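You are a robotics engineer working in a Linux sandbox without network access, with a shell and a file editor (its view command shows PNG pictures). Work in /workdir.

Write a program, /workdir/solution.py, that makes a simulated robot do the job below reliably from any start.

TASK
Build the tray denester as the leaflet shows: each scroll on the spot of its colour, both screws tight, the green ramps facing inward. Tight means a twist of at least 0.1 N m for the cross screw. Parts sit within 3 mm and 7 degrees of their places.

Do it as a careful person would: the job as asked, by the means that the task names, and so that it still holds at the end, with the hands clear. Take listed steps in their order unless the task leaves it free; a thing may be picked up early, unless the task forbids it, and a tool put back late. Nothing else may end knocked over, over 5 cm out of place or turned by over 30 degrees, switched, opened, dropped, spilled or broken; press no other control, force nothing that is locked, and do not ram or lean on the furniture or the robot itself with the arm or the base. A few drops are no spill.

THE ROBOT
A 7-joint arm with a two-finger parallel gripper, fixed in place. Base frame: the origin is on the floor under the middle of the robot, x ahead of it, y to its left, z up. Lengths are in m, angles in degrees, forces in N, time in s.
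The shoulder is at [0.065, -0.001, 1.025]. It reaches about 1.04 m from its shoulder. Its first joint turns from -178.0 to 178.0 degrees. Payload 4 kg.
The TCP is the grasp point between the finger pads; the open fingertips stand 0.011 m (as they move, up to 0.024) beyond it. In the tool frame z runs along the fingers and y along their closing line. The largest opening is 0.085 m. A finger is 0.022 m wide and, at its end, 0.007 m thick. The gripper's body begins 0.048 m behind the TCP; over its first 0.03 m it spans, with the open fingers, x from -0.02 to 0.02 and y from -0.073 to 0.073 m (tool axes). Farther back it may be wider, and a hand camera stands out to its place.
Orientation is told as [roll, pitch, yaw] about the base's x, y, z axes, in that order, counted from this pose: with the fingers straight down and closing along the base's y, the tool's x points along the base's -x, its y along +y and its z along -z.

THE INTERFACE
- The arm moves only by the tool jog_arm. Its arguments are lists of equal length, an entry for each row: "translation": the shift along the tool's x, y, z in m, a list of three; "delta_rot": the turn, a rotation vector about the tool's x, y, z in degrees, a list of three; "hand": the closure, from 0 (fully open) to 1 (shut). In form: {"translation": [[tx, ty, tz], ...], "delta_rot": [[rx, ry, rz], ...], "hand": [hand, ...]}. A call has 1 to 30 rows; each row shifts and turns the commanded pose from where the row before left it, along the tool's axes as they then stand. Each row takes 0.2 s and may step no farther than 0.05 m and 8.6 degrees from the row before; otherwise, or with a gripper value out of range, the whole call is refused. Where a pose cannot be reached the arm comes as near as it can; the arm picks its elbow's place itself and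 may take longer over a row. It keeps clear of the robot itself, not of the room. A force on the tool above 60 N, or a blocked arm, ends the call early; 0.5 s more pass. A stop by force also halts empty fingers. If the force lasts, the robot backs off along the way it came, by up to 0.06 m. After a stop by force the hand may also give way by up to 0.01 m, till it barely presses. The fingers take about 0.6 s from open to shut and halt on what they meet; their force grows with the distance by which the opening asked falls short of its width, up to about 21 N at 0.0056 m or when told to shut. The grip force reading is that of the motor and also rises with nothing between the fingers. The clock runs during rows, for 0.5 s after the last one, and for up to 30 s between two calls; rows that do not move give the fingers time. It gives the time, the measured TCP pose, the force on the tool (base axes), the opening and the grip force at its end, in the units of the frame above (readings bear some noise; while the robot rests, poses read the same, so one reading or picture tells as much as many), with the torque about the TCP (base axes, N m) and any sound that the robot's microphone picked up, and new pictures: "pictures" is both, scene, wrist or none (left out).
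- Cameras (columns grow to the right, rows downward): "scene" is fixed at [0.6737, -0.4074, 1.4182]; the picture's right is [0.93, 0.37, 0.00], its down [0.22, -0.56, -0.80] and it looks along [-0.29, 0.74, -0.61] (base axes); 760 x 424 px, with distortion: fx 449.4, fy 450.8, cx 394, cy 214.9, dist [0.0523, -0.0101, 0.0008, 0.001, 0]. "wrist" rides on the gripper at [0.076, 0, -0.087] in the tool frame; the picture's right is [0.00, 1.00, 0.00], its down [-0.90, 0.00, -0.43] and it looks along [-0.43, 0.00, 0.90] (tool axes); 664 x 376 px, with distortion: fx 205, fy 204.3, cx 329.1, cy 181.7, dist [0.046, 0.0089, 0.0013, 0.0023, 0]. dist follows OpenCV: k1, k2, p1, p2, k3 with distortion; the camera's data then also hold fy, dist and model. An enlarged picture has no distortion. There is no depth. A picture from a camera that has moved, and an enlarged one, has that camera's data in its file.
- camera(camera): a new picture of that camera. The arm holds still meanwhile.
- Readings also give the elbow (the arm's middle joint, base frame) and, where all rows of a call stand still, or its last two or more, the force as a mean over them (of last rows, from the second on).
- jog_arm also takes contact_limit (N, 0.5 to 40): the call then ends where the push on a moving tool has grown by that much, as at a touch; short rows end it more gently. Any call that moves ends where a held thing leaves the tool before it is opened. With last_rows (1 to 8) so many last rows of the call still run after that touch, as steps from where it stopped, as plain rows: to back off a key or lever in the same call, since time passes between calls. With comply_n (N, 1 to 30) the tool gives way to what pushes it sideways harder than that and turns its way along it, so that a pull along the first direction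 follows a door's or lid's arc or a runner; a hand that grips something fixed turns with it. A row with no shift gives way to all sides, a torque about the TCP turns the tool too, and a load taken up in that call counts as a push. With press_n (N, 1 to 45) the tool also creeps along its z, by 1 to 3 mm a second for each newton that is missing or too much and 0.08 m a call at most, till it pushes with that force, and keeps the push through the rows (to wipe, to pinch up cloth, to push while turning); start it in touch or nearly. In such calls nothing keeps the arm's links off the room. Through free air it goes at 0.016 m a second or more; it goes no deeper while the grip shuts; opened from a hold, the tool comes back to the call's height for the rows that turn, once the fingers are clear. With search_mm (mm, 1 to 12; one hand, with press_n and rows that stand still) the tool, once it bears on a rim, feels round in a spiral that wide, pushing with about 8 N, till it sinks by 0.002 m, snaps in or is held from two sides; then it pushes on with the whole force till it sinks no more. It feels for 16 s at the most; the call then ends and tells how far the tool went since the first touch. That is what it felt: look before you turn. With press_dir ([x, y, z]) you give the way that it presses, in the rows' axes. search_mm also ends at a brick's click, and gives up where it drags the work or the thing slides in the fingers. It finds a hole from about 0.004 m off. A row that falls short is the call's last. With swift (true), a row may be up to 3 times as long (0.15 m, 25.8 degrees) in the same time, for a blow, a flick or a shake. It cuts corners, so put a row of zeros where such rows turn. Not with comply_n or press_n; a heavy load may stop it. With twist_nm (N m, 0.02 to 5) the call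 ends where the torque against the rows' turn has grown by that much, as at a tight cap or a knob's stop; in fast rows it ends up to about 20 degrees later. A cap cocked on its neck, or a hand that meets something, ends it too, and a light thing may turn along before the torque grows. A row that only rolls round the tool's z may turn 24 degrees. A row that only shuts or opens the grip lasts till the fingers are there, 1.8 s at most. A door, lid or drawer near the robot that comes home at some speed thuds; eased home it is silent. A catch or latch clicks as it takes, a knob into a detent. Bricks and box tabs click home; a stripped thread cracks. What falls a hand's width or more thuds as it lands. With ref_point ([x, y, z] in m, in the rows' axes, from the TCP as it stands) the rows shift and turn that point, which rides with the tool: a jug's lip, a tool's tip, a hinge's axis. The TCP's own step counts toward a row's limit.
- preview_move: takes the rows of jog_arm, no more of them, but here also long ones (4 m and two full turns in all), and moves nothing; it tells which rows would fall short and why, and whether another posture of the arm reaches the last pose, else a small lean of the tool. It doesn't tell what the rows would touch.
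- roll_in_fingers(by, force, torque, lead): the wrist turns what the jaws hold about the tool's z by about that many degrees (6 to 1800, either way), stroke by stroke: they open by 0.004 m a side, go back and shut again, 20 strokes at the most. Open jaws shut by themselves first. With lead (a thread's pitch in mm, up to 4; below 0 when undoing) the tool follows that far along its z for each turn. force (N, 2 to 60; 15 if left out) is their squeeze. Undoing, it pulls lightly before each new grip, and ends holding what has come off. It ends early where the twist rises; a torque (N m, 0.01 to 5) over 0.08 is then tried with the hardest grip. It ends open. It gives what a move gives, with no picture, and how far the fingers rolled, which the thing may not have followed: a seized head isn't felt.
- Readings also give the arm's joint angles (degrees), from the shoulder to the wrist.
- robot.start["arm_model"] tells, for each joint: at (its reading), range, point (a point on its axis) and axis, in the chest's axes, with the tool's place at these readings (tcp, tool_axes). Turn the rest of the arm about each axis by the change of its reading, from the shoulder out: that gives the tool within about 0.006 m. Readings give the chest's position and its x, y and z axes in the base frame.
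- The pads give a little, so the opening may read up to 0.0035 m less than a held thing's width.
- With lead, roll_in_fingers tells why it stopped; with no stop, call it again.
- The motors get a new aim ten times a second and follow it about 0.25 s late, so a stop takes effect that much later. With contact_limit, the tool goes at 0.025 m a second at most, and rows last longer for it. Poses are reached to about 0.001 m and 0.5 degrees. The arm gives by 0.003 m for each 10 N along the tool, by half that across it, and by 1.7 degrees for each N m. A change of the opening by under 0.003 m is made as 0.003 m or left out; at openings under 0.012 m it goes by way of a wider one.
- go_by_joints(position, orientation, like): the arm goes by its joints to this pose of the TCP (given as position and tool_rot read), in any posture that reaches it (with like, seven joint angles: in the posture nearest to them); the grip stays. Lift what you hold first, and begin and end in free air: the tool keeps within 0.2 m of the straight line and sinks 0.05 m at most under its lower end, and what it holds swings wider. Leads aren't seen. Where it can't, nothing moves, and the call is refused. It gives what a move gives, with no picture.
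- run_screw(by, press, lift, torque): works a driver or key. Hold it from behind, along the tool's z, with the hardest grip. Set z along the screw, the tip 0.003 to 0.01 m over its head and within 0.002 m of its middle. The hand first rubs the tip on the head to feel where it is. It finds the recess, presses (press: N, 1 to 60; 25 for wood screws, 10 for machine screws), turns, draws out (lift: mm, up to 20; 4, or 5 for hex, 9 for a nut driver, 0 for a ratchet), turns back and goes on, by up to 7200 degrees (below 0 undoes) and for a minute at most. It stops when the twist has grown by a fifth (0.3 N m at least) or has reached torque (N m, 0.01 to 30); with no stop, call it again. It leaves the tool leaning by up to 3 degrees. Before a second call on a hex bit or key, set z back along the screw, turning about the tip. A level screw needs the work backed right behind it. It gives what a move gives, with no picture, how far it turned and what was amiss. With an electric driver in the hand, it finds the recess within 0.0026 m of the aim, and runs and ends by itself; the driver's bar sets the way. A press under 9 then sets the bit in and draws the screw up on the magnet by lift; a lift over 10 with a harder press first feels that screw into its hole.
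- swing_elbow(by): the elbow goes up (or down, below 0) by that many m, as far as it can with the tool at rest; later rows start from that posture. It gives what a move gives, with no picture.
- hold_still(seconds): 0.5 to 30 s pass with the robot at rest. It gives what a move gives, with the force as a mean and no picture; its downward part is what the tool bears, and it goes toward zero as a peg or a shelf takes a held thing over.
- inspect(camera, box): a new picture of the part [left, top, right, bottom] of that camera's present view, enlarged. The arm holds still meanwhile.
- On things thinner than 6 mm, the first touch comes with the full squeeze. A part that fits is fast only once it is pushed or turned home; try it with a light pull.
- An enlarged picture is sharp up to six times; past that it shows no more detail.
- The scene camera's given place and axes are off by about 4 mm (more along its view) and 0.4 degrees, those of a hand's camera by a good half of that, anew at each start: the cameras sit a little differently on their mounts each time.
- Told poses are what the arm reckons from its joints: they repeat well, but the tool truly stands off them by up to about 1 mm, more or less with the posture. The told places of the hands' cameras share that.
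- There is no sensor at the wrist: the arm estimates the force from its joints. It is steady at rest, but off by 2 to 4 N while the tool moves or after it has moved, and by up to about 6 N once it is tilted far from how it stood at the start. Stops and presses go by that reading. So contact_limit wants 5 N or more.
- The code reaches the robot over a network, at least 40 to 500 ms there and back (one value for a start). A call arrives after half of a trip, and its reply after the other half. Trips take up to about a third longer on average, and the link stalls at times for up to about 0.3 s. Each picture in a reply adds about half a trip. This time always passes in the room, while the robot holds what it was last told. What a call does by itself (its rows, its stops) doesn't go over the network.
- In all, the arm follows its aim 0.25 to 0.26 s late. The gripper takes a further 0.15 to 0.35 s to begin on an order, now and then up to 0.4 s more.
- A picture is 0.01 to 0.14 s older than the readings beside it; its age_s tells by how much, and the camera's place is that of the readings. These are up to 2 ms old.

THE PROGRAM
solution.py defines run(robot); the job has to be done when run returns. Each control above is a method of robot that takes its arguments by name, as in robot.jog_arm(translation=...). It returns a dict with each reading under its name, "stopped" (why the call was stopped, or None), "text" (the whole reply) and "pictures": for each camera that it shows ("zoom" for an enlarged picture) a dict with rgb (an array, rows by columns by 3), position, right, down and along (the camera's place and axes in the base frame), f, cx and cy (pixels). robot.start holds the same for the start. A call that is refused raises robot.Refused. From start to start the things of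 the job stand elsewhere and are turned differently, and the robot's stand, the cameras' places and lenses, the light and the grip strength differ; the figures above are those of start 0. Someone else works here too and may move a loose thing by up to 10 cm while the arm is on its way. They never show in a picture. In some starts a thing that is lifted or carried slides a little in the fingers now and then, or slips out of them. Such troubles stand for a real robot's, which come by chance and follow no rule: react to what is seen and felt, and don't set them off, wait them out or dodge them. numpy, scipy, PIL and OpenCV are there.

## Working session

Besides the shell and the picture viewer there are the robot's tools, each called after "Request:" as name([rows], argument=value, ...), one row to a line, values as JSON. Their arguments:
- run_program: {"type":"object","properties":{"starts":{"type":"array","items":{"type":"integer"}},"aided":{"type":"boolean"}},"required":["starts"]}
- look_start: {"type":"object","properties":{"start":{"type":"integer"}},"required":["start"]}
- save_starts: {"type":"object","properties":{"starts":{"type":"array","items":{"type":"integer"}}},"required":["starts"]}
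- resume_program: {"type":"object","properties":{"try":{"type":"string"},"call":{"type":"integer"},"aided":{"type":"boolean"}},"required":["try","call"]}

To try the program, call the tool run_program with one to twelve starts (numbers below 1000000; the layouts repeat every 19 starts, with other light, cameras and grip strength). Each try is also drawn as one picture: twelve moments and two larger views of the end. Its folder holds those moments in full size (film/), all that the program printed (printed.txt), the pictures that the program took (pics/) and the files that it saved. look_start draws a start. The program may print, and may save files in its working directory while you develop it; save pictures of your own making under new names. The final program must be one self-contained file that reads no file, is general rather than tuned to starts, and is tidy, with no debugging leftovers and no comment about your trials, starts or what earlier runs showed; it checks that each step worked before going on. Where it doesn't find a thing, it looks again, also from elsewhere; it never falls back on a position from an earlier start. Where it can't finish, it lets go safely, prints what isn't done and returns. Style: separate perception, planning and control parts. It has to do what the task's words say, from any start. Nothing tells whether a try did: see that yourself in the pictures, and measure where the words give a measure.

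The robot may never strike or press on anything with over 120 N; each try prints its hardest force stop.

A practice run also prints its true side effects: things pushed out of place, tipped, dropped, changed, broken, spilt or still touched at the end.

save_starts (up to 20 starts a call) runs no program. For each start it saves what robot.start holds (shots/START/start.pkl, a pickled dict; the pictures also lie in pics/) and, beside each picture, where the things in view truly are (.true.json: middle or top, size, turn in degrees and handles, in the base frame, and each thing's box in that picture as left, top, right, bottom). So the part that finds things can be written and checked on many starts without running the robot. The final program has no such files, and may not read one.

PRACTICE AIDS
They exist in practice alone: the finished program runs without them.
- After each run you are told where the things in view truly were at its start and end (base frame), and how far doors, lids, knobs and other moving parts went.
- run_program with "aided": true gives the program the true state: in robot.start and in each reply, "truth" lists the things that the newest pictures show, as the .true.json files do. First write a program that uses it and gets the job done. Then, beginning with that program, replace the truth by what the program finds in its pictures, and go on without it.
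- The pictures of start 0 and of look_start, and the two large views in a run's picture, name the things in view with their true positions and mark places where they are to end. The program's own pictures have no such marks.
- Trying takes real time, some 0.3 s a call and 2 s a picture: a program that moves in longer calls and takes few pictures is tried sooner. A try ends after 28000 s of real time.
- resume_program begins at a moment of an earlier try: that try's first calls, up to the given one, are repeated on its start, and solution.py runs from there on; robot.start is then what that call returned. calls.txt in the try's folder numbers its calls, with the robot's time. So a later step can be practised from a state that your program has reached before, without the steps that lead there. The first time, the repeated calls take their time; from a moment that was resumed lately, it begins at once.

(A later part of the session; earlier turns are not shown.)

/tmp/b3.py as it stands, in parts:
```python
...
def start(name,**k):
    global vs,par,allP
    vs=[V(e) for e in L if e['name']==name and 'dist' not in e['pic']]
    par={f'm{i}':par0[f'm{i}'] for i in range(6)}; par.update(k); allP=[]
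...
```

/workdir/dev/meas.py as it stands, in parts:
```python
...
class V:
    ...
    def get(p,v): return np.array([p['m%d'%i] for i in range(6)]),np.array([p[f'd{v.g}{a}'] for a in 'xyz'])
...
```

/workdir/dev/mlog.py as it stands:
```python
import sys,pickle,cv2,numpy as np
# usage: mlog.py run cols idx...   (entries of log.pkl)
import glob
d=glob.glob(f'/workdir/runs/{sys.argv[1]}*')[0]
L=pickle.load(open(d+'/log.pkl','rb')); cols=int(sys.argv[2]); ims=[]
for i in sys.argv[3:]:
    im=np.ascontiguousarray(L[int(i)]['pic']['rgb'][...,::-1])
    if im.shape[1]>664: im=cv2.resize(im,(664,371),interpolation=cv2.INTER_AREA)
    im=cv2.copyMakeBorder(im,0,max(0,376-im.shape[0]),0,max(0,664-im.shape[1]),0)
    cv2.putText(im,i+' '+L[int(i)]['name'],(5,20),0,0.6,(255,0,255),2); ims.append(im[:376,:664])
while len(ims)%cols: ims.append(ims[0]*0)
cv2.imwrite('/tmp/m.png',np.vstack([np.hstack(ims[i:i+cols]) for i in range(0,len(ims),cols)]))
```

View /tmp/m.png

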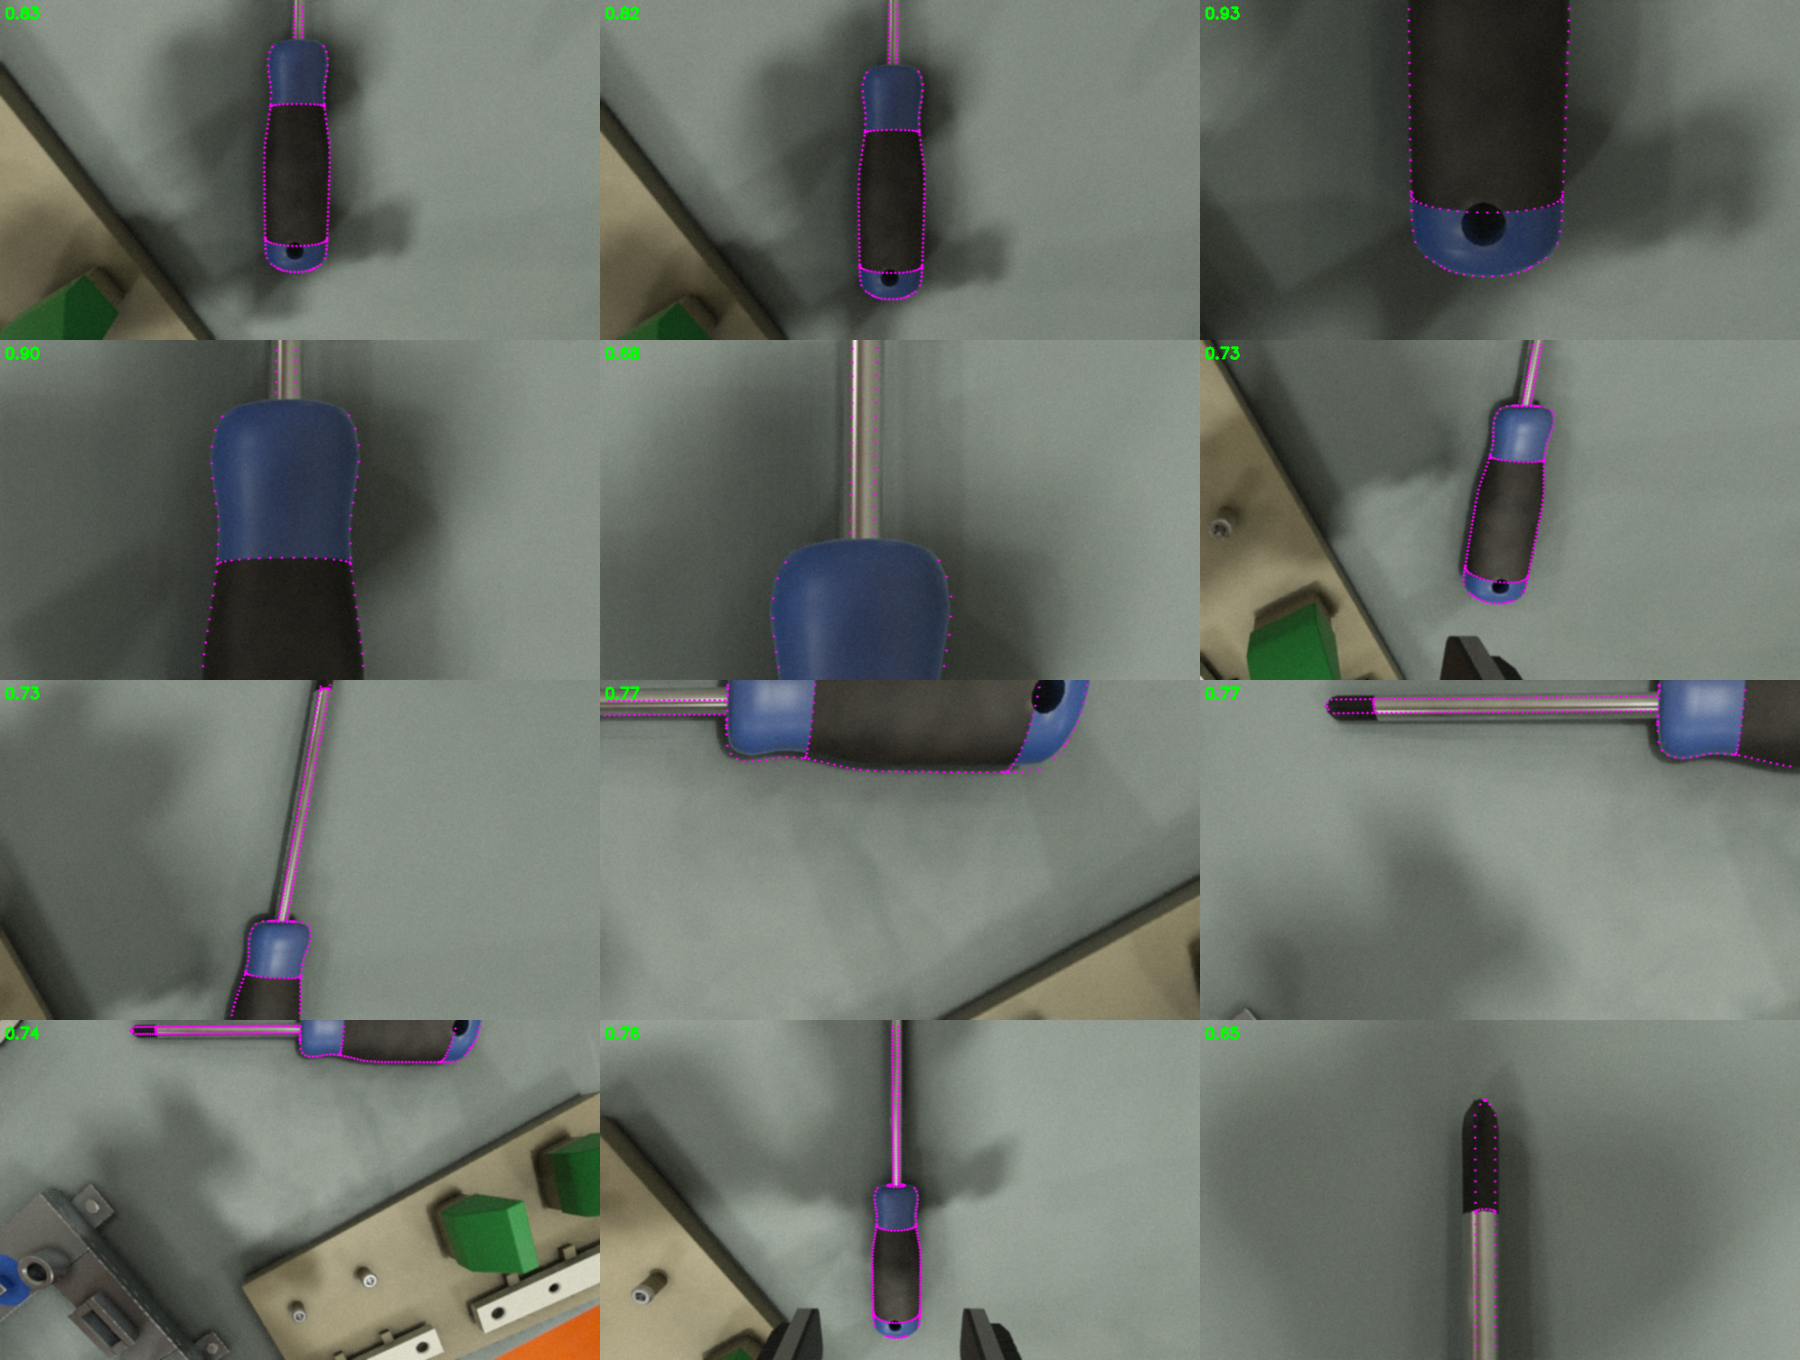

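```bash
cd /workdir; ls shots/0 shots/0/pics; python - <<'E'
import json,glob,collections
S=collections.defaultdict(set)
for s in range(19):
  for f in glob.glob(f'shots/{s}/**/*.true.json',recursive=True):
    d=json.load(open(f))
    if s==0 and 'scene' in f: print(str(d)[:700])
    for t in (d if isinstance(d,list) else d.get('things',d)):
        S[t['name']].add(tuple(sorted(round(a*1000) for a in t.get('size',[]))))
for k,v in S.items(): print(k,v if len(v)<8 else (len(v),list(v)[:8]))
E
cat /tmp/c1.py | head -80
```

```text
shots/0:
pics
start.pkl

shots/0/pics:
000_scene.json
000_scene.png
000_scene.true.json
000_wrist.json
000_wrist.png
000_wrist.true.json
{'time_s': 0.0, 'things': [{'name': 'blue scroll', 'centre': [0.107, 0.606, 0.784], 'size': [0.036, 0.036, 0.048], 'yaw': -45.0, 'tilt': 0, 'foot_top_z': [0.76, 0.808], 'box': [333, 144, 346, 161]}, {'name': 'blue scroll', 'centre': [0.248, 0.467, 0.784], 'size': [0.036, 0.036, 0.048], 'yaw': -45.0, 'tilt': 0, 'foot_top_z': [0.76, 0.808], 'box': [357, 178, 371, 197]}, {'name': 'yellow scroll', 'centre': [0.154, 0.56, 0.784], 'size': [0.036, 0.036, 0.048], 'yaw': -45.0, 'tilt': 0, 'foot_top_z': [0.76, 0.808], 'box': [340, 154, 354, 172]}, {'name': 'yellow scroll', 'centre': [0.201, 0.513, 0.784], 'size': [0.036, 0.036, 0.048], 'yaw': -45.0, 'tilt': 0, 'foot_top_z': [0.76, 0.808], 'box': [348,
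blue scroll {(36, 36, 48)}
yellow scroll {(36, 36, 48)}
guide rod {(12, 12, 141)}
bearing bar {(10, 22, 106)}
end guide {(24, 40, 66)}
top frame {(10, 132, 188)}
cross screw {(11, 11, 20)}
parts board {(37, 140, 260), (20, 140, 260)}
leaflet {(193, 265, 420)}
hoop rest {(12, 102, 144)}
cross screwdriver {(31, 34, 204)}
import sys; sys.path.insert(0,'/workdir/dev')
from meas import *
import json
X,Y=np.meshgrid(np.arange(0,1.0,.002),np.arange(-.55,.95,.002))
def masks(rgb):
    h,s,v=np.moveaxis(cv2.cvtColor(rgb.astype(np.float32)/255,cv2.COLOR_RGB2HSV),-1,0)
    return dict(b=(h>205)&(h<245)&(s>.45)&(v>.12),y=(h>36)&(h<64)&(s>.55)&(v>.2),k=(v<.22)&(s<.45))
def top(v,m,z):
    uv=v.proj(np.c_[X.ravel(),Y.ravel(),np.full(X.size,z)]).astype(np.float32).reshape(*X.shape,2)
    return cv2.remap(m.astype(np.float32),uv[...,0],uv[...,1],cv2.INTER_LINEAR)
def samp(im,x,y): return cv2.remap(im,((X+x-0)/.002).astype(np.float32),((Y+y+.55)/.002).astype(np.float32),cv2.INTER_LINEAR)
for s in range(19):
    d=pickle.load(open(f'/workdir/shots/{s}/start.pkl','rb')); v=V({'pic':d['pictures']['scene']}); m=masks(v.rgb)
    b,y=[cv2.GaussianBlur(top(v,m[k],.77),(0,0),5) for k in 'by']
    best=(0,)
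    for yaw in range(-110,0,2):
        c,sn=np.cos(np.radians(yaw)),np.sin(np.radians(yaw))
        sc=sum(np.sqrt(samp(b if i==j else y,c*i*.04-sn*j*.067,sn*i*.04+c*j*.067)) for i in(-1,1) for j in(-1,1))
        k=sc.argmax()
        if sc.flat[k]>best[0]: best=(sc.flat[k],X.flat[k],Y.flat[k],yaw)
    _,bx,by,yaw=best; c,sn=np.cos(np.radians(yaw)),np.sin(np.radians(yaw))
    W=lambda u,n:np.array([bx+c*u-sn*n,by+sn*u+c*n]); rad=lambda p:np.hypot(p[0]-.06,p[1])
    b=cv2.GaussianBlur(top(v,m['b'],.757),(0,0),4); k_=cv2.GaussianBlur(top(v,m['k'],.757),(0,0),4); bd=(0,)
    for a in range(0,360,3):
        c2,s2=np.cos(np.radians(a)),np.sin(np.radians(a))
        sc=sum(np.sqrt(samp(im,c2*t,s2*t)) for im,t in((b,-.042),(k_,-.015),(k_,.01),(b,.04)))*(((X-bx)*c+(Y-by)*sn)>.12)*(np.hypot(X-bx,Y-by)<.5)
        k=sc.argmax()
        if sc.flat[k]>bd[0]: bd=(sc.flat[k],X.flat[k],Y.flat[k],a)
    T=json.load(open(f'/workdir/shots/{s}/pics/000_scene.true.json'))['things']
    loc=lambda p:np.round([((p[0]-bx)*c+(p[1]-by)*sn)*1000,(-(p[0]-bx)*sn+(p[1]-by)*c)*1000]).astype(int).tolist()
    F=[t for t in T if t['name']=='top frame'][0]; G=[t['centre'] for t in T if t['name']=='end guide']; Rd=[t['centre'] for t in T if t['name']=='guide rod']
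    print(s,f'base {bx:.3f} {by:.3f} {yaw} sc {best[0]:.1f} | r screw {rad(W(0,.064)):.3f} bush {max(rad(W(.08,.054)),rad(W(-.08,.054))):.3f} near {rad(W(0,-.064)):.3f} | frame {loc(F["centre"])} {F["yaw"]-yaw:.0f} r {rad(F["centre"]):.3f} | handle {loc(bd[1:3])} {bd[3]%180-180-yaw} r {rad(bd[1:3]):.3f} sc {bd[0]:.1f} | guides',[loc(g) for g in G],f'{max([rad(g) for g in G] or [0]):.3f} rods {max([rad(g) for g in Rd]or[0]):.3f}')
```

```bash
cd /workdir; ls runs/013_start0 runs/016_start0; for r in 013 014 015 016 006 007; do echo "== $r"; f=$(ls runs/${r}_start0/*.py 2>/dev/null | head -1); [ -n "$f" ] && sed -n '/^def run/,$p' $f; done
```

```text
runs/013_start0:
calls.txt
film
film.png
log.pkl
pics
printed.txt
solution.py

runs/016_start0:
calls.txt
film
film.png
log.pkl
pics
printed.txt
solution.py
== 013
def run(robot):
    a=Arm2(robot); a.hand=1-.05/.085
    C=np.array([.75,.273,.755]); d=np.array([np.cos(np.radians(100)),np.sin(np.radians(100)),0])
    G=C-d*.056
    R=Rot.from_rotvec(-d*np.radians(6)).as_matrix()@down(-80)
    g=np.array([0,0,.010])
    P=G-R@g
    a.go(P-R[:,2]*.12+d*.03,R); a.pic('look'); a.zoom('look',C,2); a.zoom('tip',C+d*.09,6);a.zoom('side',C,6,'scene')
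    a.go(P-R[:,2]*.06,R); a.go(P,step=.01,contact_limit=10); a.pic('pre'); inhand(a)
    a.grip(0); a.pic('grip'); inhand(a)
    a.up(.81,step=.01); a.up(.92); a.pic('lift'); inhand(a)
    g=np.array([0,0,.012])
    def pose(hand,drv,L=.145):
        E=BASE(-68+3,0,.785); u=BASE(1000,0,0)-BASE(0,0,0)
        dv=-u*np.sin(np.radians(drv))+np.array([0,0,-1])*np.cos(np.radians(drv))
        R=down(BY,hand)
        return E-dv*L-R@g,R
    p,R=pose(-60,30)
    a.go([.55,.35,.97],down(BY)); a.go(p+[0,0,.07]+(BASE(15,0,0)-BASE(0,0,0)),R); a.zoom('mid',BASE(0,0,.87),2.5,'scene'); inhand(a)
    a.go(p,step=.01)
    for k in range(3):
        path(a,[pose(-60+60*t,30-30*t) for t in (np.arange(1,8)/7+k)/3]); a.zoom('mid',BASE(0,0,.87),2.5,'scene'); inhand(a)
    a.go(a.cp+BASE(10,0,0)-BASE(0,0,0))
    a.up(1.0); a.zoom('held',a.p+[0,0,-.08],2.5); inhand(a)
    a.go(BASE(18,-64,.995)); a.zoom('bar',a.p+[0,0,-.16],6); a.zoom('bar',a.p+[0,0,-.13],6,'scene')
    a.go(a.cp-[0,0,.03],step=.003,contact_limit=6); a.zoom('touch',a.p+[0,0,-.16],6); a.zoom('touch',a.p+[0,0,-.13],6,'scene'); inhand(a)
    a.up(a.cp[2]+.012)
    a.save()
== 014
def run(robot):
    a=Arm2(robot); a.hand=1
    tip=np.array([-.002,-.001,.171])
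    S=BASE(0,-64,.819)
    R=down(BY)
    a.go(S+[0,0,.012]-R@tip,R); a.go(S+[0,0,.005]-R@tip,step=.01); a.zoom('over',S,6); a.zoom('over',S+[0,0,.03],6,'scene'); a.tp('screw')
    r=robot.run_screw(by=720,press=10,lift=4,torque=0.2); print(r['text'][-500:]); show(a,r)
    a.zoom('after',S,6); a.zoom('after',S+[0,0,.03],6,'scene'); a.tp('screw'); inhand(a)
    a.save()
== 015
def run(robot):
    a=Arm2(robot); a.hand=1
    tip=np.array([-.002,-.001,.171])
    S=BASE(0,-64,.819)
    R=down(BY)
    for tq in (0.2,0.3,0.5,1.0):
        a.up(a.cp[2]+.01)
        a.go(S+[0,0,.008]-R@tip,R); a.go(S+[0,0,.005]-R@tip,step=.01)
        r=robot.run_screw(by=180,press=10,lift=4,torque=tq); print(tq); show(a,r)
        a.zoom('after',S,6); a.tp('screw')
    a.save()
== 016
def run(robot):
    a=Arm2(robot); a.hand=1
    a.up(a.cp[2]+.02,step=.005)
    g=np.array([0,0,.012])
    def pose(hand,drv,L=.148,du=0):
        E=BASE(68-3+du,0,.785); u=BASE(1000,0,0)-BASE(0,0,0)
        dv=-u*np.sin(np.radians(drv))+np.array([0,0,-1])*np.cos(np.radians(drv))
        R=down(BY,hand)
        return E-dv*L-R@g,R
    p,R=pose(0,0,du=-12)
    a.go([p[0],p[1],1.005],R); a.go(p,step=.02)
    for k in range(3):
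        path(a,[pose(-54*t,30*t) for t in (np.arange(1,8)/7+k)/3]); a.zoom('mid',BASE(60,0,.87),2.5,'scene'); inhand(a)
    a.up(a.cp[2]+.07)
    C=np.array([.75,.273,.755]); d=np.array([np.cos(np.radians(100)),np.sin(np.radians(100)),0])
    G=C-d*.056
    R=Rot.from_rotvec(-d*np.radians(6)).as_matrix()@down(-80)
    P=G-R@np.array([0,0,.010])
    a.go([P[0],P[1],.92],R); a.pic('back'); inhand(a)
    a.up(.80); a.go(P-[0,0,.003],step=.004,contact_limit=6); a.zoom('down',C,3,'scene'); inhand(a)
    a.grip(.05); a.up(.80,step=.01); a.up(.9); a.pic('free'); inhand(a)
    # guide that needs no half turn
    P=B(95+8,35,.822)
    a.go([P[0],P[1],.92],down(YB)); a.grip(.06); a.zoom('guide',P,2)
    a.go(P+[0,0,.03]); a.go(P,step=.01,contact_limit=10); a.grip(0); a.up(.85,step=.006); a.up(.93); a.zoom('held',a.p+[0,0,-.03],2); a.zoom('held',a.p+[0,0,-.03],6,'scene'); a.tp('guide')
    a.go([.55,.1,.95],down(YB+60));a.zoom('held',a.p+[0,0,-.03],6,'scene'); 
    a.go([.55,.1,.95],down(YB));a.zoom('held',a.p+[0,0,-.03],6,'scene'); 
    a.go(B(95+8,35,.95),down(YB)); a.go(B(150,35,.95)); a.zoom('hole',B(95,35,.76),4)
    a.save()
== 006
def run(robot):
    a=Arm2(robot); a.hand=1-.02/.085
    a.go(B(-70,0,.83),down(YB)); a.grip(.012)
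    a.up(.792); a.go(B(-70,0,.775),step=.002,contact_limit=6); show(a,robot.hold_still(seconds=0.5))
    a.up(.83)
    a.grip(.02)
    P=B(-99,34.6,.7775+.024)
    a.go(P+[0,0,.02]); a.go(P,step=.005); a.zoom('pre',a.p+[0,0,-.025],6)
    a.grip(0); a.zoom('grip',a.p+[0,0,-.025],6); a.tp('screw'); a.up(.83,step=.005); a.zoom('held',a.p+[0,0,-.025],6); a.tp('screw')
    a.up(.9); P=BASE(0,-64,.815+.0005+.024)
    a.go([*P[:2],.9],down(BY)); a.go(P+[0,0,.021]); a.zoom('over',a.p+[0,0,-.025],6); a.tp('screw')
    a.go(P,step=.002,contact_limit=6); a.zoom('in',a.p+[0,0,-.025],6); a.tp('screw')
    show(a,robot.roll_in_fingers(by=720,force=15,torque=0.15,lead=1.0)); a.zoom('rolled',a.p+[0,0,-.025],6); a.tp('screw')
    show(a,robot.roll_in_fingers(by=1800,force=15,torque=0.15,lead=1.0)); a.zoom('rolled',a.p+[0,0,-.025],6); a.tp('screw')
    a.save()
== 007
def run(robot):
    a=Arm2(robot); a.hand=1-.018/.085
    show(a,robot.start)
    P=a.p
    a.go(P,down(-100))
    a.go(P,down(-45))
    a.go([P[0],P[1],.840])
    a.grip(0)
    for i in range(14):
        r=robot.jog_arm(translation=[[0,0,0]]*3,delta_rot=[[0,0,3],[0,0,0],[0,0,0]],hand=[1]*3,pictures='wrist' if i%3==1 else 'none')
        print(r['tool_rot'],r['wrist_torque'],r['force'],r['gripper_width'],r['gripper_force'],r.get('sound'),[(t['centre'],t['yaw']) for t in r.get('truth') or [] if t['name']=='cross screw'][:1])
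    a.last=r;a.sync()
    a.grip(.018)
    show(a,robot.roll_in_fingers(by=90,force=30,torque=0.15,lead=1.0)); a.zoom('rolled',a.p+[0,0,-.025],6); a.tp('screw')
    a.save()
```

```bash
cd /workdir; python /tmp/c1.py; python - <<'E'
import pickle
d=pickle.load(open('/workdir/shots/0/start.pkl','rb'))
print({k:v for k,v in d.items() if k not in('pictures','text')})
print({k:v for k,v in d['pictures']['wrist'].items() if k!='rgb'})
E
```

```text
0 base 0.492 0.420 -44 sc 3.4 | r screw 0.666 bush 0.664 near 0.539 | frame [-306, 69] -9 r 0.730 | handle [333, 32] -34 r 0.726 sc 2.4 | guides [[315, -84], [384, -92]] 0.650 rods 0.663
1 base 0.658 0.060 -90 sc 3.2 | r screw 0.665 bush 0.667 near 0.537 | frame [-311, 95] -15 r 0.786 | handle [210, 38] 24 r 0.653 sc 2.0 | guides [[374, -61], [444, -57]] 0.663 rods 0.709
2 base 0.462 0.400 -46 sc 3.4 | r screw 0.631 bush 0.627 near 0.503 | frame [-263, 53] -4 r 0.677 | handle [340, 72] -29 r 0.720 sc 2.8 | guides [[314, -95], [384, -93]] 0.605 rods 0.640
3 base 0.426 0.282 -46 sc 3.3 | r screw 0.526 bush 0.530 near 0.398 | frame [-327, 92] 29 r 0.616 | handle [281, 26] 7 r 0.588 sc 2.6 | guides [[317, -69], [385, -82]] 0.577 rods 0.514
4 base 0.418 0.360 -44 sc 3.4 | r screw 0.572 bush 0.568 near 0.444 | frame [-255, 74] 0 r 0.632 | handle [307, 94] -10 r 0.679 sc 2.7 | guides [[332, -79], [401, -94]] 0.581 rods 0.609
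5 base 0.482 0.286 -46 sc 3.4 | r screw 0.573 bush 0.581 near 0.447 | frame [-245, 56] 5 r 0.580 | handle [310, 54] -5 r 0.683 sc 3.1 | guides [[347, -63], [416, -70]] 0.664 rods 0.547
6 base 0.426 0.426 -46 sc 3.4 | r screw 0.625 bush 0.627 near 0.498 | frame [-329, 55] 29 r 0.723 | handle [260, 88] -11 r 0.680 sc 3.2 | guides [[304, -60], [374, -63]] 0.591 rods 0.643
7 base 0.458 0.332 -42 sc 2.8 | r screw 0.582 bush 0.587 near 0.455 | frame [-308, 104] 15 r 0.660 | handle [300, 31] -18 r 0.660 sc 3.1 | guides [[368, -84], [438, -94]] 0.662 rods 0.543
8 base 0.554 0.364 -46 sc 2.8 | r screw 0.677 bush 0.682 near 0.550 | frame [-312, 55] 11 r 0.703 | handle [375, 89] 22 r 0.833 sc 2.4 | guides [[351, -68], [421, -59]] 0.744 rods 0.585
9 base 0.452 0.320 -46 sc 3.4 | r screw 0.570 bush 0.571 near 0.442 | frame [-305, 148] -30 r 0.703 | handle [321, 113] -20 r 0.716 sc 2.9 | guides [[350, -77], [420, -73]] 0.632 rods 0.558
10 base 0.460 0.324 -44 sc 3.3 | r screw 0.578 bush 0.583 near 0.451 | frame [-316, 73] -24 r 0.636 | handle [352, 76] -22 r 0.719 sc 2.4 | guides [[371, -78], [441, -88]] 0.658 rods 0.567
11 base 0.526 0.410 -44 sc 3.4 | r screw 0.684 bush 0.685 near 0.557 | frame [-241, 190] 30 r 0.830 | handle [362, 2] 2 r 0.745 sc 2.7 | guides [[352, -76], [421, -82]] 0.714 rods 0.649
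12 base 0.418 0.442 -44 sc 3.4 | r screw 0.633 bush 0.634 near 0.505 | frame [-256, 120] -2 r 0.751 | handle [302, 53] -4 r 0.669 sc 3.0 | guides [[372, -61], [442, -57]] 0.643 rods 0.670
13 base 0.490 0.370 -44 sc 3.3 | r screw 0.631 bush 0.633 near 0.504 | frame [-261, 105] 0 r 0.702 | handle [322, 0] -7 r 0.678 sc 2.7 | guides [[331, -101], [401, -108]] 0.643 rods 0.603
14 base 0.432 0.416 -46 sc 3.3 | r screw 0.622 bush 0.622 near 0.494 | frame [-327, 74] 8 r 0.729 | handle [323, -11] 4 r 0.614 sc 2.8 | guides [[347, -83], [417, -81]] 0.606 rods 0.663
15 base 0.502 0.432 -46 sc 3.4 | r screw 0.682 bush 0.677 near 0.554 | frame [-310, 71] 3 r 0.757 | handle [303, 46] 4 r 0.729 sc 3.2 | guides [[321, -64], [392, -72]] 0.670 rods 0.689
16 base 0.454 0.460 -46 sc 3.0 | r screw 0.669 bush 0.671 near 0.542 | frame [-302, 121] 18 r 0.808 | handle [336, 40] -20 r 0.701 sc 1.7 | guides [[347, -67], [417, -71]] 0.643 rods 0.697
17 base 0.486 0.364 -44 sc 3.4 | r screw 0.624 bush 0.626 near 0.497 | frame [-273, 155] 29 r 0.746 | handle [387, -10] -4 r 0.704 sc 2.6 | guides [[353, -95], [422, -101]] 0.659 rods 0.623
18 base 0.482 0.432 -46 sc 3.3 | r screw 0.668 bush 0.665 near 0.540 | frame [-315, 100] -10 r 0.778 | handle [358, 97] 4 r 0.779 sc 3.2 | guides [[354, -48], [422, -34]] 0.699 rods 0.686
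{'stopped': None, 'time': 0.0, 'position': [0.1004, 0.449, 1.0108], 'tool_rot': [0.0, 0.0, 0.0], 'force': [0.0, 0.1, 0.0], 'wrist_torque': [-0.01, 0.01, 0.0], 'gripper_width': 0.0853, 'gripper_force': 0.2, 'joint angles': [82.1, 21.3, -3.7, 86.8, 1.4, 72.0, 94.0], 'elbow': [0.0862, 0.15, 1.4171], 'chest position': [-0.0001, -0.0001, 1.0248], 'chest axes': [[1.0, 0.0, 0.0], [0.0, 1.0, 0.0], [0.0, 0.0, 1.0]], 'arm_model': {'at': [82.08, 21.25, -3.75, 86.76, 1.41, 72.01, 94.0], 'range': [[-175.0, 175.0], [-126.0, 126.0], [-175.0, 175.0], [2.0, 145.0], [-175.0, 175.0], [-117.0, 117.0], [-175.0, 175.0]], 'point': [[0.06, 0.0, -0.1284], [0.0653, -0.0007, 0.0], [0.0821, 0.0739, 0.1961], [0.0863, 0.1499, 0.3923], [0.0937, 0.3482, 0.3282], [0.1006, 0.4488, 0.2955], [0.1003, 0.4488, 0.128]], 'axis': [[0.0, 0.0, 1.0], [-0.9905, 0.1378, 0.0], [-0.05, -0.359, -0.932], [-0.9967, 0.0772, 0.0237], [-0.0661, -0.9489, 0.3084], [-0.9976, 0.0696, 0.0003], [0.0003, -0.0004, 1.0]], 'slides': [False, False, False, False, False, False, False], 'tcp': [0.1003, 0.4489, -0.014], 'tool_axes': [[-1.0, -0.0002, 0.0003], [-0.0002, 1.0, 0.0004], [-0.0003, 0.0004, -1.0]]}}
{'position': array([0.0254, 0.4476, 1.0962]), 'right': array([ 1.5e-03,  1.0e+00, -3.0e-04]), 'down': array([ 0.9027, -0.0013,  0.4304]), 'along': array([ 0.4304, -0.001 , -0.9027]), 'f': 205.0, 'cx': 329.1, 'cy': 181.7, 'fy': 204.3, 'dist': array([0.046 , 0.0089, 0.0013, 0.0023, 0.    ]), 'model': 'radial', 'age_s': 0.101}
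```

```bash
cd /workdir; cut -c1-420 runs/006_start0/printed.txt | tail -22; tail -8 runs/006_start0/calls.txt | cut -c1-200; cut -c1-500 runs/014_start0/printed.txt | tail -8; python - <<'E'
import cv2,numpy as np
ims=[cv2.resize(cv2.imread(f'/workdir/shots/{s}/pics/000_scene.png'),(456,254),interpolation=cv2.INTER_AREA) for s in range(19)]
ims.append(ims[0]*0)
cv2.imwrite('/tmp/m.png',np.vstack([np.hstack(ims[i:i+4]) for i in range(0,20,4)]))
E
```

```text
go [0.5824 0.2378 0.8215] err [ 0.2  0.  -0.4] rot [-0.06  0.08 -0.1 ] F [2.7, -0.4, 2.1] T [0.06, 0.16, -0.23] None [28.5, 48.2, 7.6, 75.8, -6.7, 56.7, 109.2] t 194.3
go [0.5824 0.2378 0.8015] err [0.3 0.1 0. ] rot [0. 0. 0.] F [1.1, 0.2, 1.2] T [-0.14, -0.01, -0.01] None [28.1, 49.7, 7.2, 76.7, -6.8, 54.1, 109.4] t 196.2
grip 0 0.0104 21.1 [1.1, 0.2, 1.2] [0.5827, 0.2379, 0.8015] None
     cross screw [0.582, 0.239, 0.771] -51.0 0 [0.011, 0.011, 0.02]
     cross screw [0.616, 0.196, 0.771] -51.0 0 [0.011, 0.011, 0.02]
go [0.5824 0.2378 0.83  ] err [ 0.4  0.3 -0.2] rot [ 0.06 -0.08  0.  ] F [0.2, 1.5, 0.1] T [-0.24, -0.12, -0.28] None [28.9, 47.5, 8.5, 75.5, -7.5, 57.6, 109.8] t 200.8
     cross screw [0.582, 0.239, 0.799] -51.0 0 [0.011, 0.011, 0.02]
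     cross screw [0.616, 0.196, 0.771] -51.0 0 [0.011, 0.011, 0.02]
go [0.5824 0.2378 0.9   ] err [-0.3 -0.1 -0.3] rot [0. 0. 0.] F [0.4, 0.9, 0.3] T [-0.18, -0.05, -0.07] None [28.6, 42.7, 8.2, 70.8, -6.1, 66.9, 108.7] t 202.5
go [0.4469 0.389  0.9   ] err [ 0.8 -0.1 -0.5] rot [-0.28 -0.14 -0.07] F [1.6, 0.3, 0.7] T [0.03, 0.06, -0.08] None [48.7, 39.5, 6.5, 77.1, -4.3, 63.7, 92.8] t 204.6
go [0.4469 0.389  0.8605] err [-0.3 -0.  -1.4] rot [-0.21 -0.07 -0.07] F [1.1, 0.3, -0.3] T [-0.19, 0.03, 0.06] None [49.2, 42.2, 7.3, 80.1, -5.6, 58.1, 93.8] t 205.8
     cross screw [0.446, 0.39, 0.829] -45.0 0 [0.011, 0.011, 0.02]
     cross screw [0.616, 0.196, 0.771] -51.0 0 [0.011, 0.011, 0.02]
go [0.4469 0.389  0.8395] err [ 0.3 -0.3  5.8] rot [-0.21 -0.07 -0.07] F [1.0, 1.3, 2.5] T [-0.19, 0.17, 0.0] stopped in row 9: the force on the tool changed by as much as was asked; the commanded pose now lies on the row's line, as far along as the tool got [49.0, 43.3, 6.9, 81.0, -5.5, 56.2, 93.8] t 209.1
     cross screw [0.446, 0.39, 0.814] -45.0 0 [0.011, 0.011, 0.02]
     cross screw [0.616, 0.196, 0.771] -51.0 0 [0.011, 0.011, 0.02]
time: 257.9 | position: [0.4463, 0.3888, 0.8432] | tool_rot: [-0.1, -0.3, 134.5] | force: [1.1, 1.7, -0.3] | mean force: [1.26, 1.73, -0.07] | wrist_torque: [-0.22, 0.13, 0.03] | gripper_width: 0.018 | gripper_force: 0.0 | joint angles: [58.0, 44.5, 23.3, 81.9, -19.5, 57.5, -75.7] | elbow: [0.2217, 0.2479, 1.3231] | chest position: [-0.0001, -0.0001, 1.0248] | chest axes: [[1.0, 0.0, 0.0], [0.0, 1.0, 0.0], [0.0, 0.0,
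     cross screw [0.446, 0.39, 0.812] -46.0 0 [0.011, 0.011, 0.02]
     cross screw [0.616, 0.196, 0.771] -51.0 0 [0.011, 0.011, 0.02]
time: 318.8 | position: [0.4459, 0.3896, 0.8411] | tool_rot: [0.1, -0.3, 34.3] | force: [-0.1, 1.5, 1.5] | mean force: [-0.23, 1.4, 1.4] | wrist_torque: [-0.39, -0.09, -0.09] | gripper_width: 0.018 | gripper_force: 0.1 | joint angles: [66.6, 47.7, 39.3, 82.6, -32.4, 61.0, -166.5] | elbow: [0.191, 0.285, 1.305] | chest position: [-0.0001, -0.0001, 1.0248] | chest axes: [[1.0, 0.0, 0.0], [0.0, 1.0, 0.0], [0.0, 0.0, 1.0
     cross screw [0.446, 0.39, 0.81] -144.0 0 [0.011, 0.011, 0.02]
     cross screw [0.616, 0.196, 0.771] -51.0 0 [0.011, 0.011, 0.02]
134 205.8 s jog_arm
135 206.2 s inspect
136 209.1 s jog_arm
137 209.5 s inspect
138 257.9 s roll_in_fingers
139 258.3 s inspect
140 318.8 s roll_in_fingers
141 319.1 s inspect
chest axes: [[1.0, 0.0, 0.0], [0.0, 1.0, 0.0], [0.0, 0.0, 1.0]]
turned: 5.0
stopped: the twist has grown
{'stopped': 'the twist has grown', 'time': 577.5, 'position': [0.4458, 0.389, 0.987], 'tool_rot': [0.3, 0.4, -55.6], 'force': [0.1, 0.5, 1.5], 'wrist_torque': [-0.12, -0.02, -0.14], 'gripper_width': 0.0317, 'gripper_force': 19.5, 'joint angles': [38.5, 35.6, -12.1, 68.4, 6.9, 76.4, 74.4], 'turned': 5.0}
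     cross screw [0.446, 0.39, 0.809] 125.0 0 [0.011, 0.011, 0.02]
     cross screw [0.616, 0.196, 0.771] -51.0 0 [0.011, 0.011, 0.02]
     cross screwdriver [0.443, 0.395, 0.918] 110.0 88 [0.204, 0.034, 0.031]
    {'name': 'cross screwdriver', 'centre': [0.443, 0.395, 0.918], 'size': [0.204, 0.034, 0.031], 'yaw': 110.0, 'tilt': 88, 'foot_top_z': [0.816, 1.021], 'handles': [[0.444, 0.392, 0.975]]} [ 6.1  0.7 69. ] [ 3.4  0.1 12. ]
```

View /tmp/m.png

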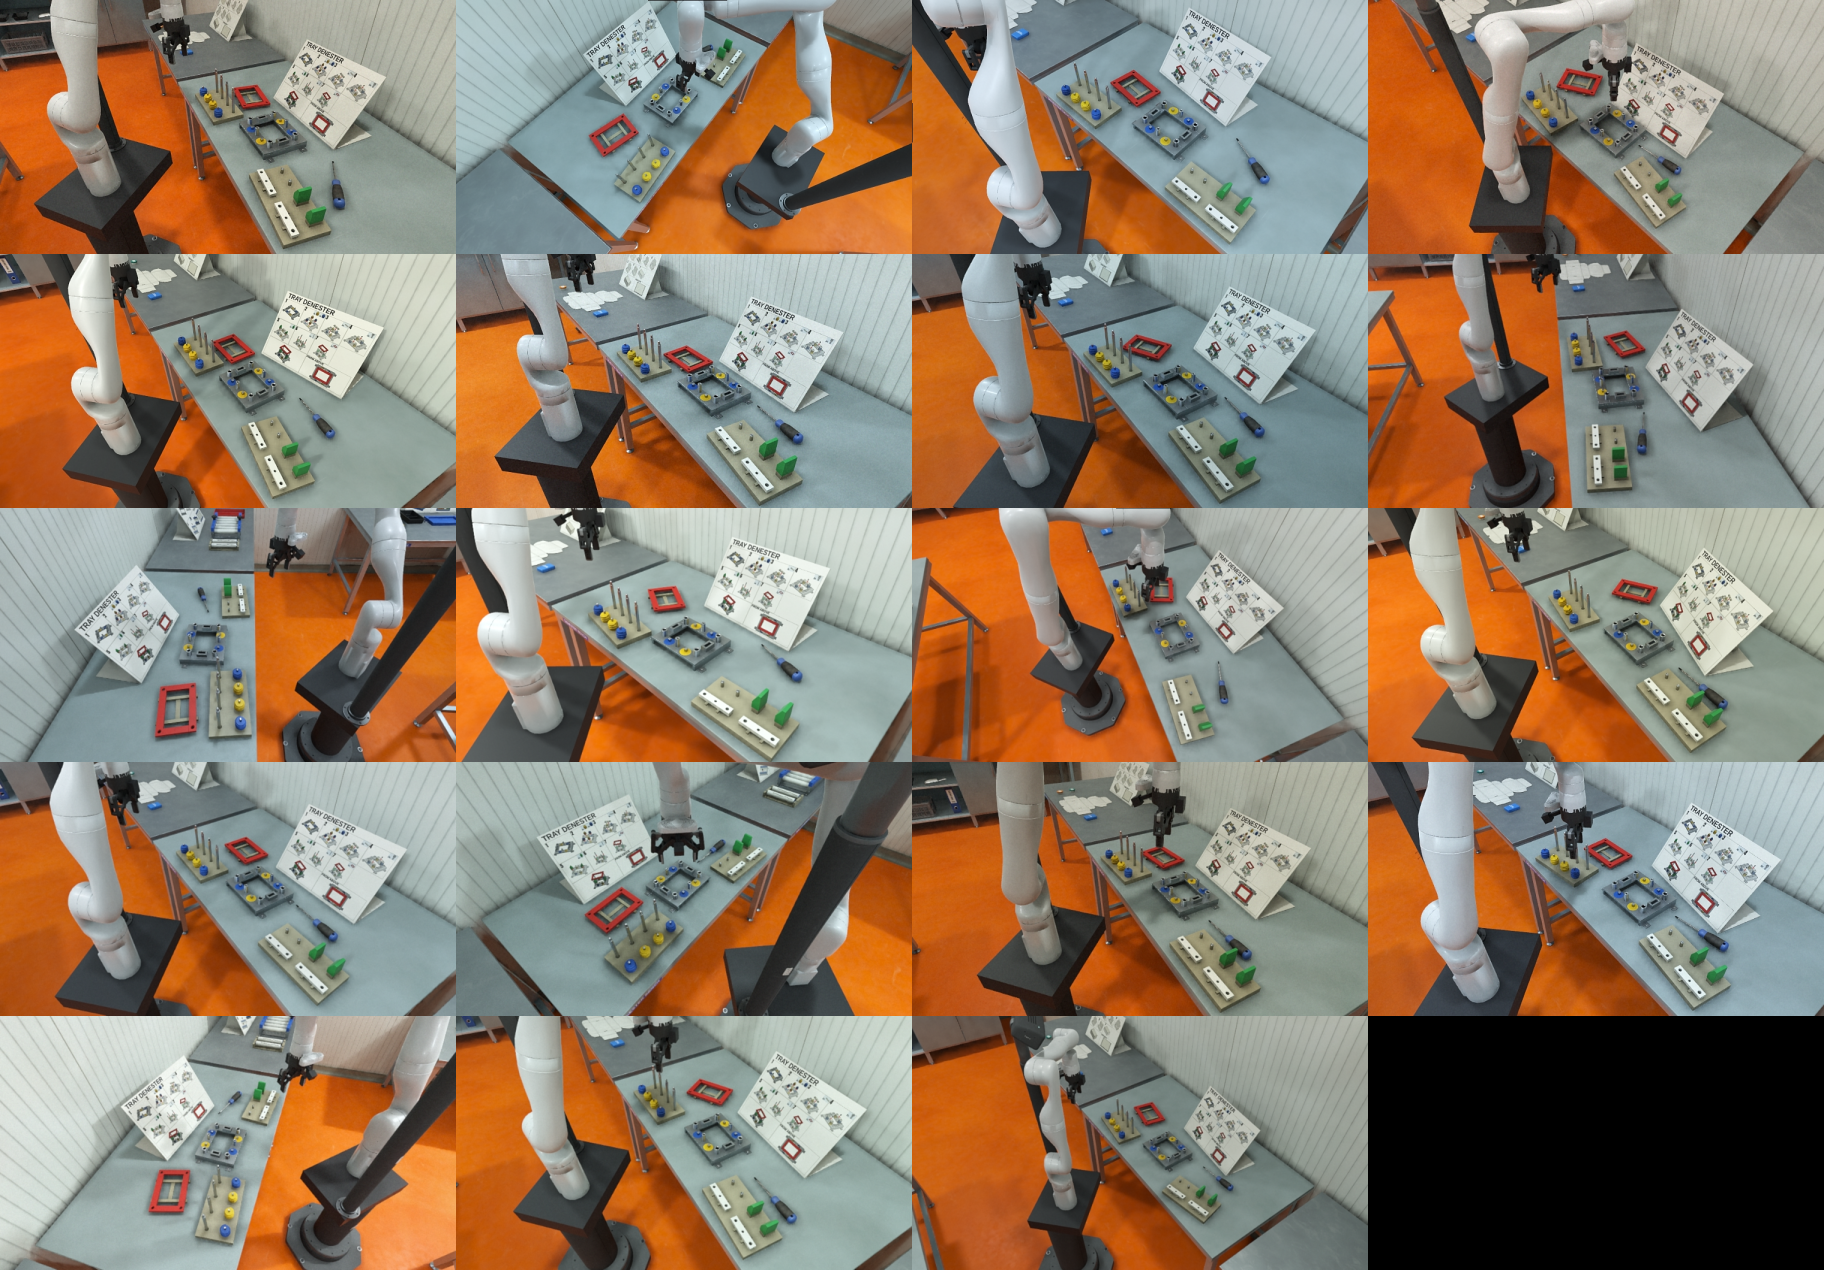

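```bash
cd /workdir; python - <<'E'
import pickle,json,numpy as np
for s in range(19):
    d=pickle.load(open(f'/workdir/shots/{s}/start.pkl','rb'))
    T=json.load(open(f'/workdir/shots/{s}/pics/000_scene.true.json'))['things']
    print(s,d['position'],d['tool_rot'],d['gripper_width'],d['joint angles'],[(t['centre'],t['yaw'],t['tilt'],t['size']) for t in T if t['name']=='leaflet'])
L=pickle.load(open('runs/013_start0/log.pkl','rb'))
print({k:v for k,v in L[2]['pic'].items() if k!='rgb'});print({k:v for k,v in L[0]['pic'].items() if k!='rgb'})
E
sed -n '/^def run/,$p' runs/005_start0/solution.py; python dev/mlog.py 013 2 7 10 11 12
```

```text
0 [0.1004, 0.449, 1.0108] [0.0, 0.0, 0.0] 0.0853 [82.1, 21.3, -3.7, 86.8, 1.4, 72.0, 94.0] []
1 [0.5206, 0.0765, 1.0262] [0.0, 0.0, -0.2] 0.0851 [-27.0, 37.1, -66.4, 80.1, 33.7, 84.2, 141.7] []
2 [-0.0871, 0.3657, 1.0931] [0.0, 0.1, 0.1] 0.0853 [76.4, 16.5, -47.8, 84.0, 12.1, 84.8, 56.0] []
3 [0.4166, 0.1939, 1.1008] [0.0, -0.1, 0.0] 0.0852 [5.6, 15.1, -30.8, 81.1, 7.8, 85.9, 144.0] [([0.63, 0.367, 0.873], -44.0, 0, [0.42, 0.193, 0.265])]
4 [-0.0968, 0.4492, 1.0262] [0.0, 0.0, 0.0] 0.0851 [93.1, 26.1, -25.3, 79.0, 11.1, 77.3, 61.4] []
5 [0.0036, 0.3765, 1.0893] [0.1, 0.0, -0.1] 0.0851 [98.1, 9.4, -0.3, 88.1, 0.1, 82.4, 81.6] []
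6 [-0.0396, 0.3743, 1.0594] [0.1, 0.0, 0.1] 0.0851 [81.5, 13.1, -29.4, 90.9, 6.6, 77.6, 68.5] []
7 [0.0699, 0.3697, 1.0814] [0.0, 0.0, 0.0] 0.085 [88.0, 8.1, -0.3, 91.2, 0.0, 80.7, 91.7] []
8 [0.4679, 0.0185, 1.0229] [0.1, 0.0, -0.2] 0.0851 [-45.4, 41.3, -87.2, 91.6, 41.3, 86.9, 136.3] []
9 [0.1332, 0.4401, 1.0427] [0.0, 0.0, 0.2] 0.0853 [79.1, 19.4, -1.9, 83.3, 0.7, 77.3, 99.2] []
10 [0.3575, 0.2741, 1.0833] [0.0, 0.0, 0.1] 0.0851 [36.0, 13.1, -8.4, 84.8, 2.0, 82.3, 135.6] []
11 [0.0784, 0.4532, 1.0485] [0.0, 0.0, 0.0] 0.0851 [87.5, 20.2, 0.0, 81.2, 0.0, 78.6, 92.5] []
12 [-0.0347, 0.3751, 1.062] [0.0, -0.1, -0.1] 0.0851 [84.4, 12.5, -24.6, 90.7, 5.4, 78.0, 70.3] []
13 [0.2807, 0.3641, 1.0854] [0.1, 0.0, 0.0] 0.0852 [58.1, 15.6, -0.6, 80.8, 0.1, 83.5, 121.3] []
14 [0.3709, 0.2508, 1.0804] [0.0, 0.0, -0.1] 0.0852 [25.5, 13.1, -17.0, 85.8, 3.8, 81.7, 137.2] []
15 [0.2789, 0.3656, 1.0057] [0.0, 0.0, -0.1] 0.0853 [58.7, 18.2, -0.3, 92.2, 0.1, 69.6, 120.9] []
16 [0.3826, 0.1744, 1.0331] [0.0, 0.0, 0.0] 0.0851 [0.6, 11.8, -33.6, 97.9, 6.9, 72.3, 144.2] []
17 [0.2819, 0.3751, 1.0597] [0.1, 0.0, -0.1] 0.0851 [56.5, 17.6, -3.7, 82.9, 1.0, 79.5, 119.7] []
18 [0.031, 0.3747, 1.1037] [0.0, 0.0, 0.0] 0.0853 [93.9, 8.6, -0.3, 86.5, 0.0, 85.0, 85.8] []
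{'position': array([0.7199, 0.3175, 0.9696]), 'right': array([0.9801, 0.1714, 0.0998]), 'down': array([ 0.1126, -0.895 ,  0.4316]), 'along': array([ 0.1633, -0.4118, -0.8965]), 'f': 1252.0, 'cx': 324.6, 'cy': 1078.9, 'age_s': 0.089}
{'position': array([0.7199, 0.3175, 0.9694]), 'right': array([0.9802, 0.1714, 0.0993]), 'down': array([ 0.1128, -0.8949,  0.4319]), 'along': array([ 0.1629, -0.4121, -0.8964]), 'f': 205.0, 'cx': 329.1, 'cy': 181.7, 'fy': 204.3, 'dist': array([0.046 , 0.0089, 0.0013, 0.0023, 0.    ]), 'model': 'radial', 'age_s': 0.077}
def run(robot):
    a=Arm2(robot); zs=.96
    a.up(1.0)
    for u,(x,y) in ((99,(40,64)),(33,(-40,64)),(-33,(40,-64)),(-99,(-40,-64))):
        pick(a,'scroll',A(u,-35,.760+.010+.0225),AY+35,.048,zs)
        a.go(A(u,-45,zs))
        put(a,'scroll',BASE(x,y,.770+.010+.0225),BY+35,.044,zs)
    for u,y in ((-68,64),(70,-64)):
        pick(a,'bar',B(u,-35,.7645+.0235),YB,.036,.9)
        put(a,'bar',BASE(0,y,.804-.0025+.0235),BY,.032,.9)
    a.go(B(-99,35,.85),down(YB)); a.grip(.02)
    a.zoom('screw',B(-99,35,.775),6); a.zoom('screw',B(-99,35,.775),6,'scene')
    a.save()
```

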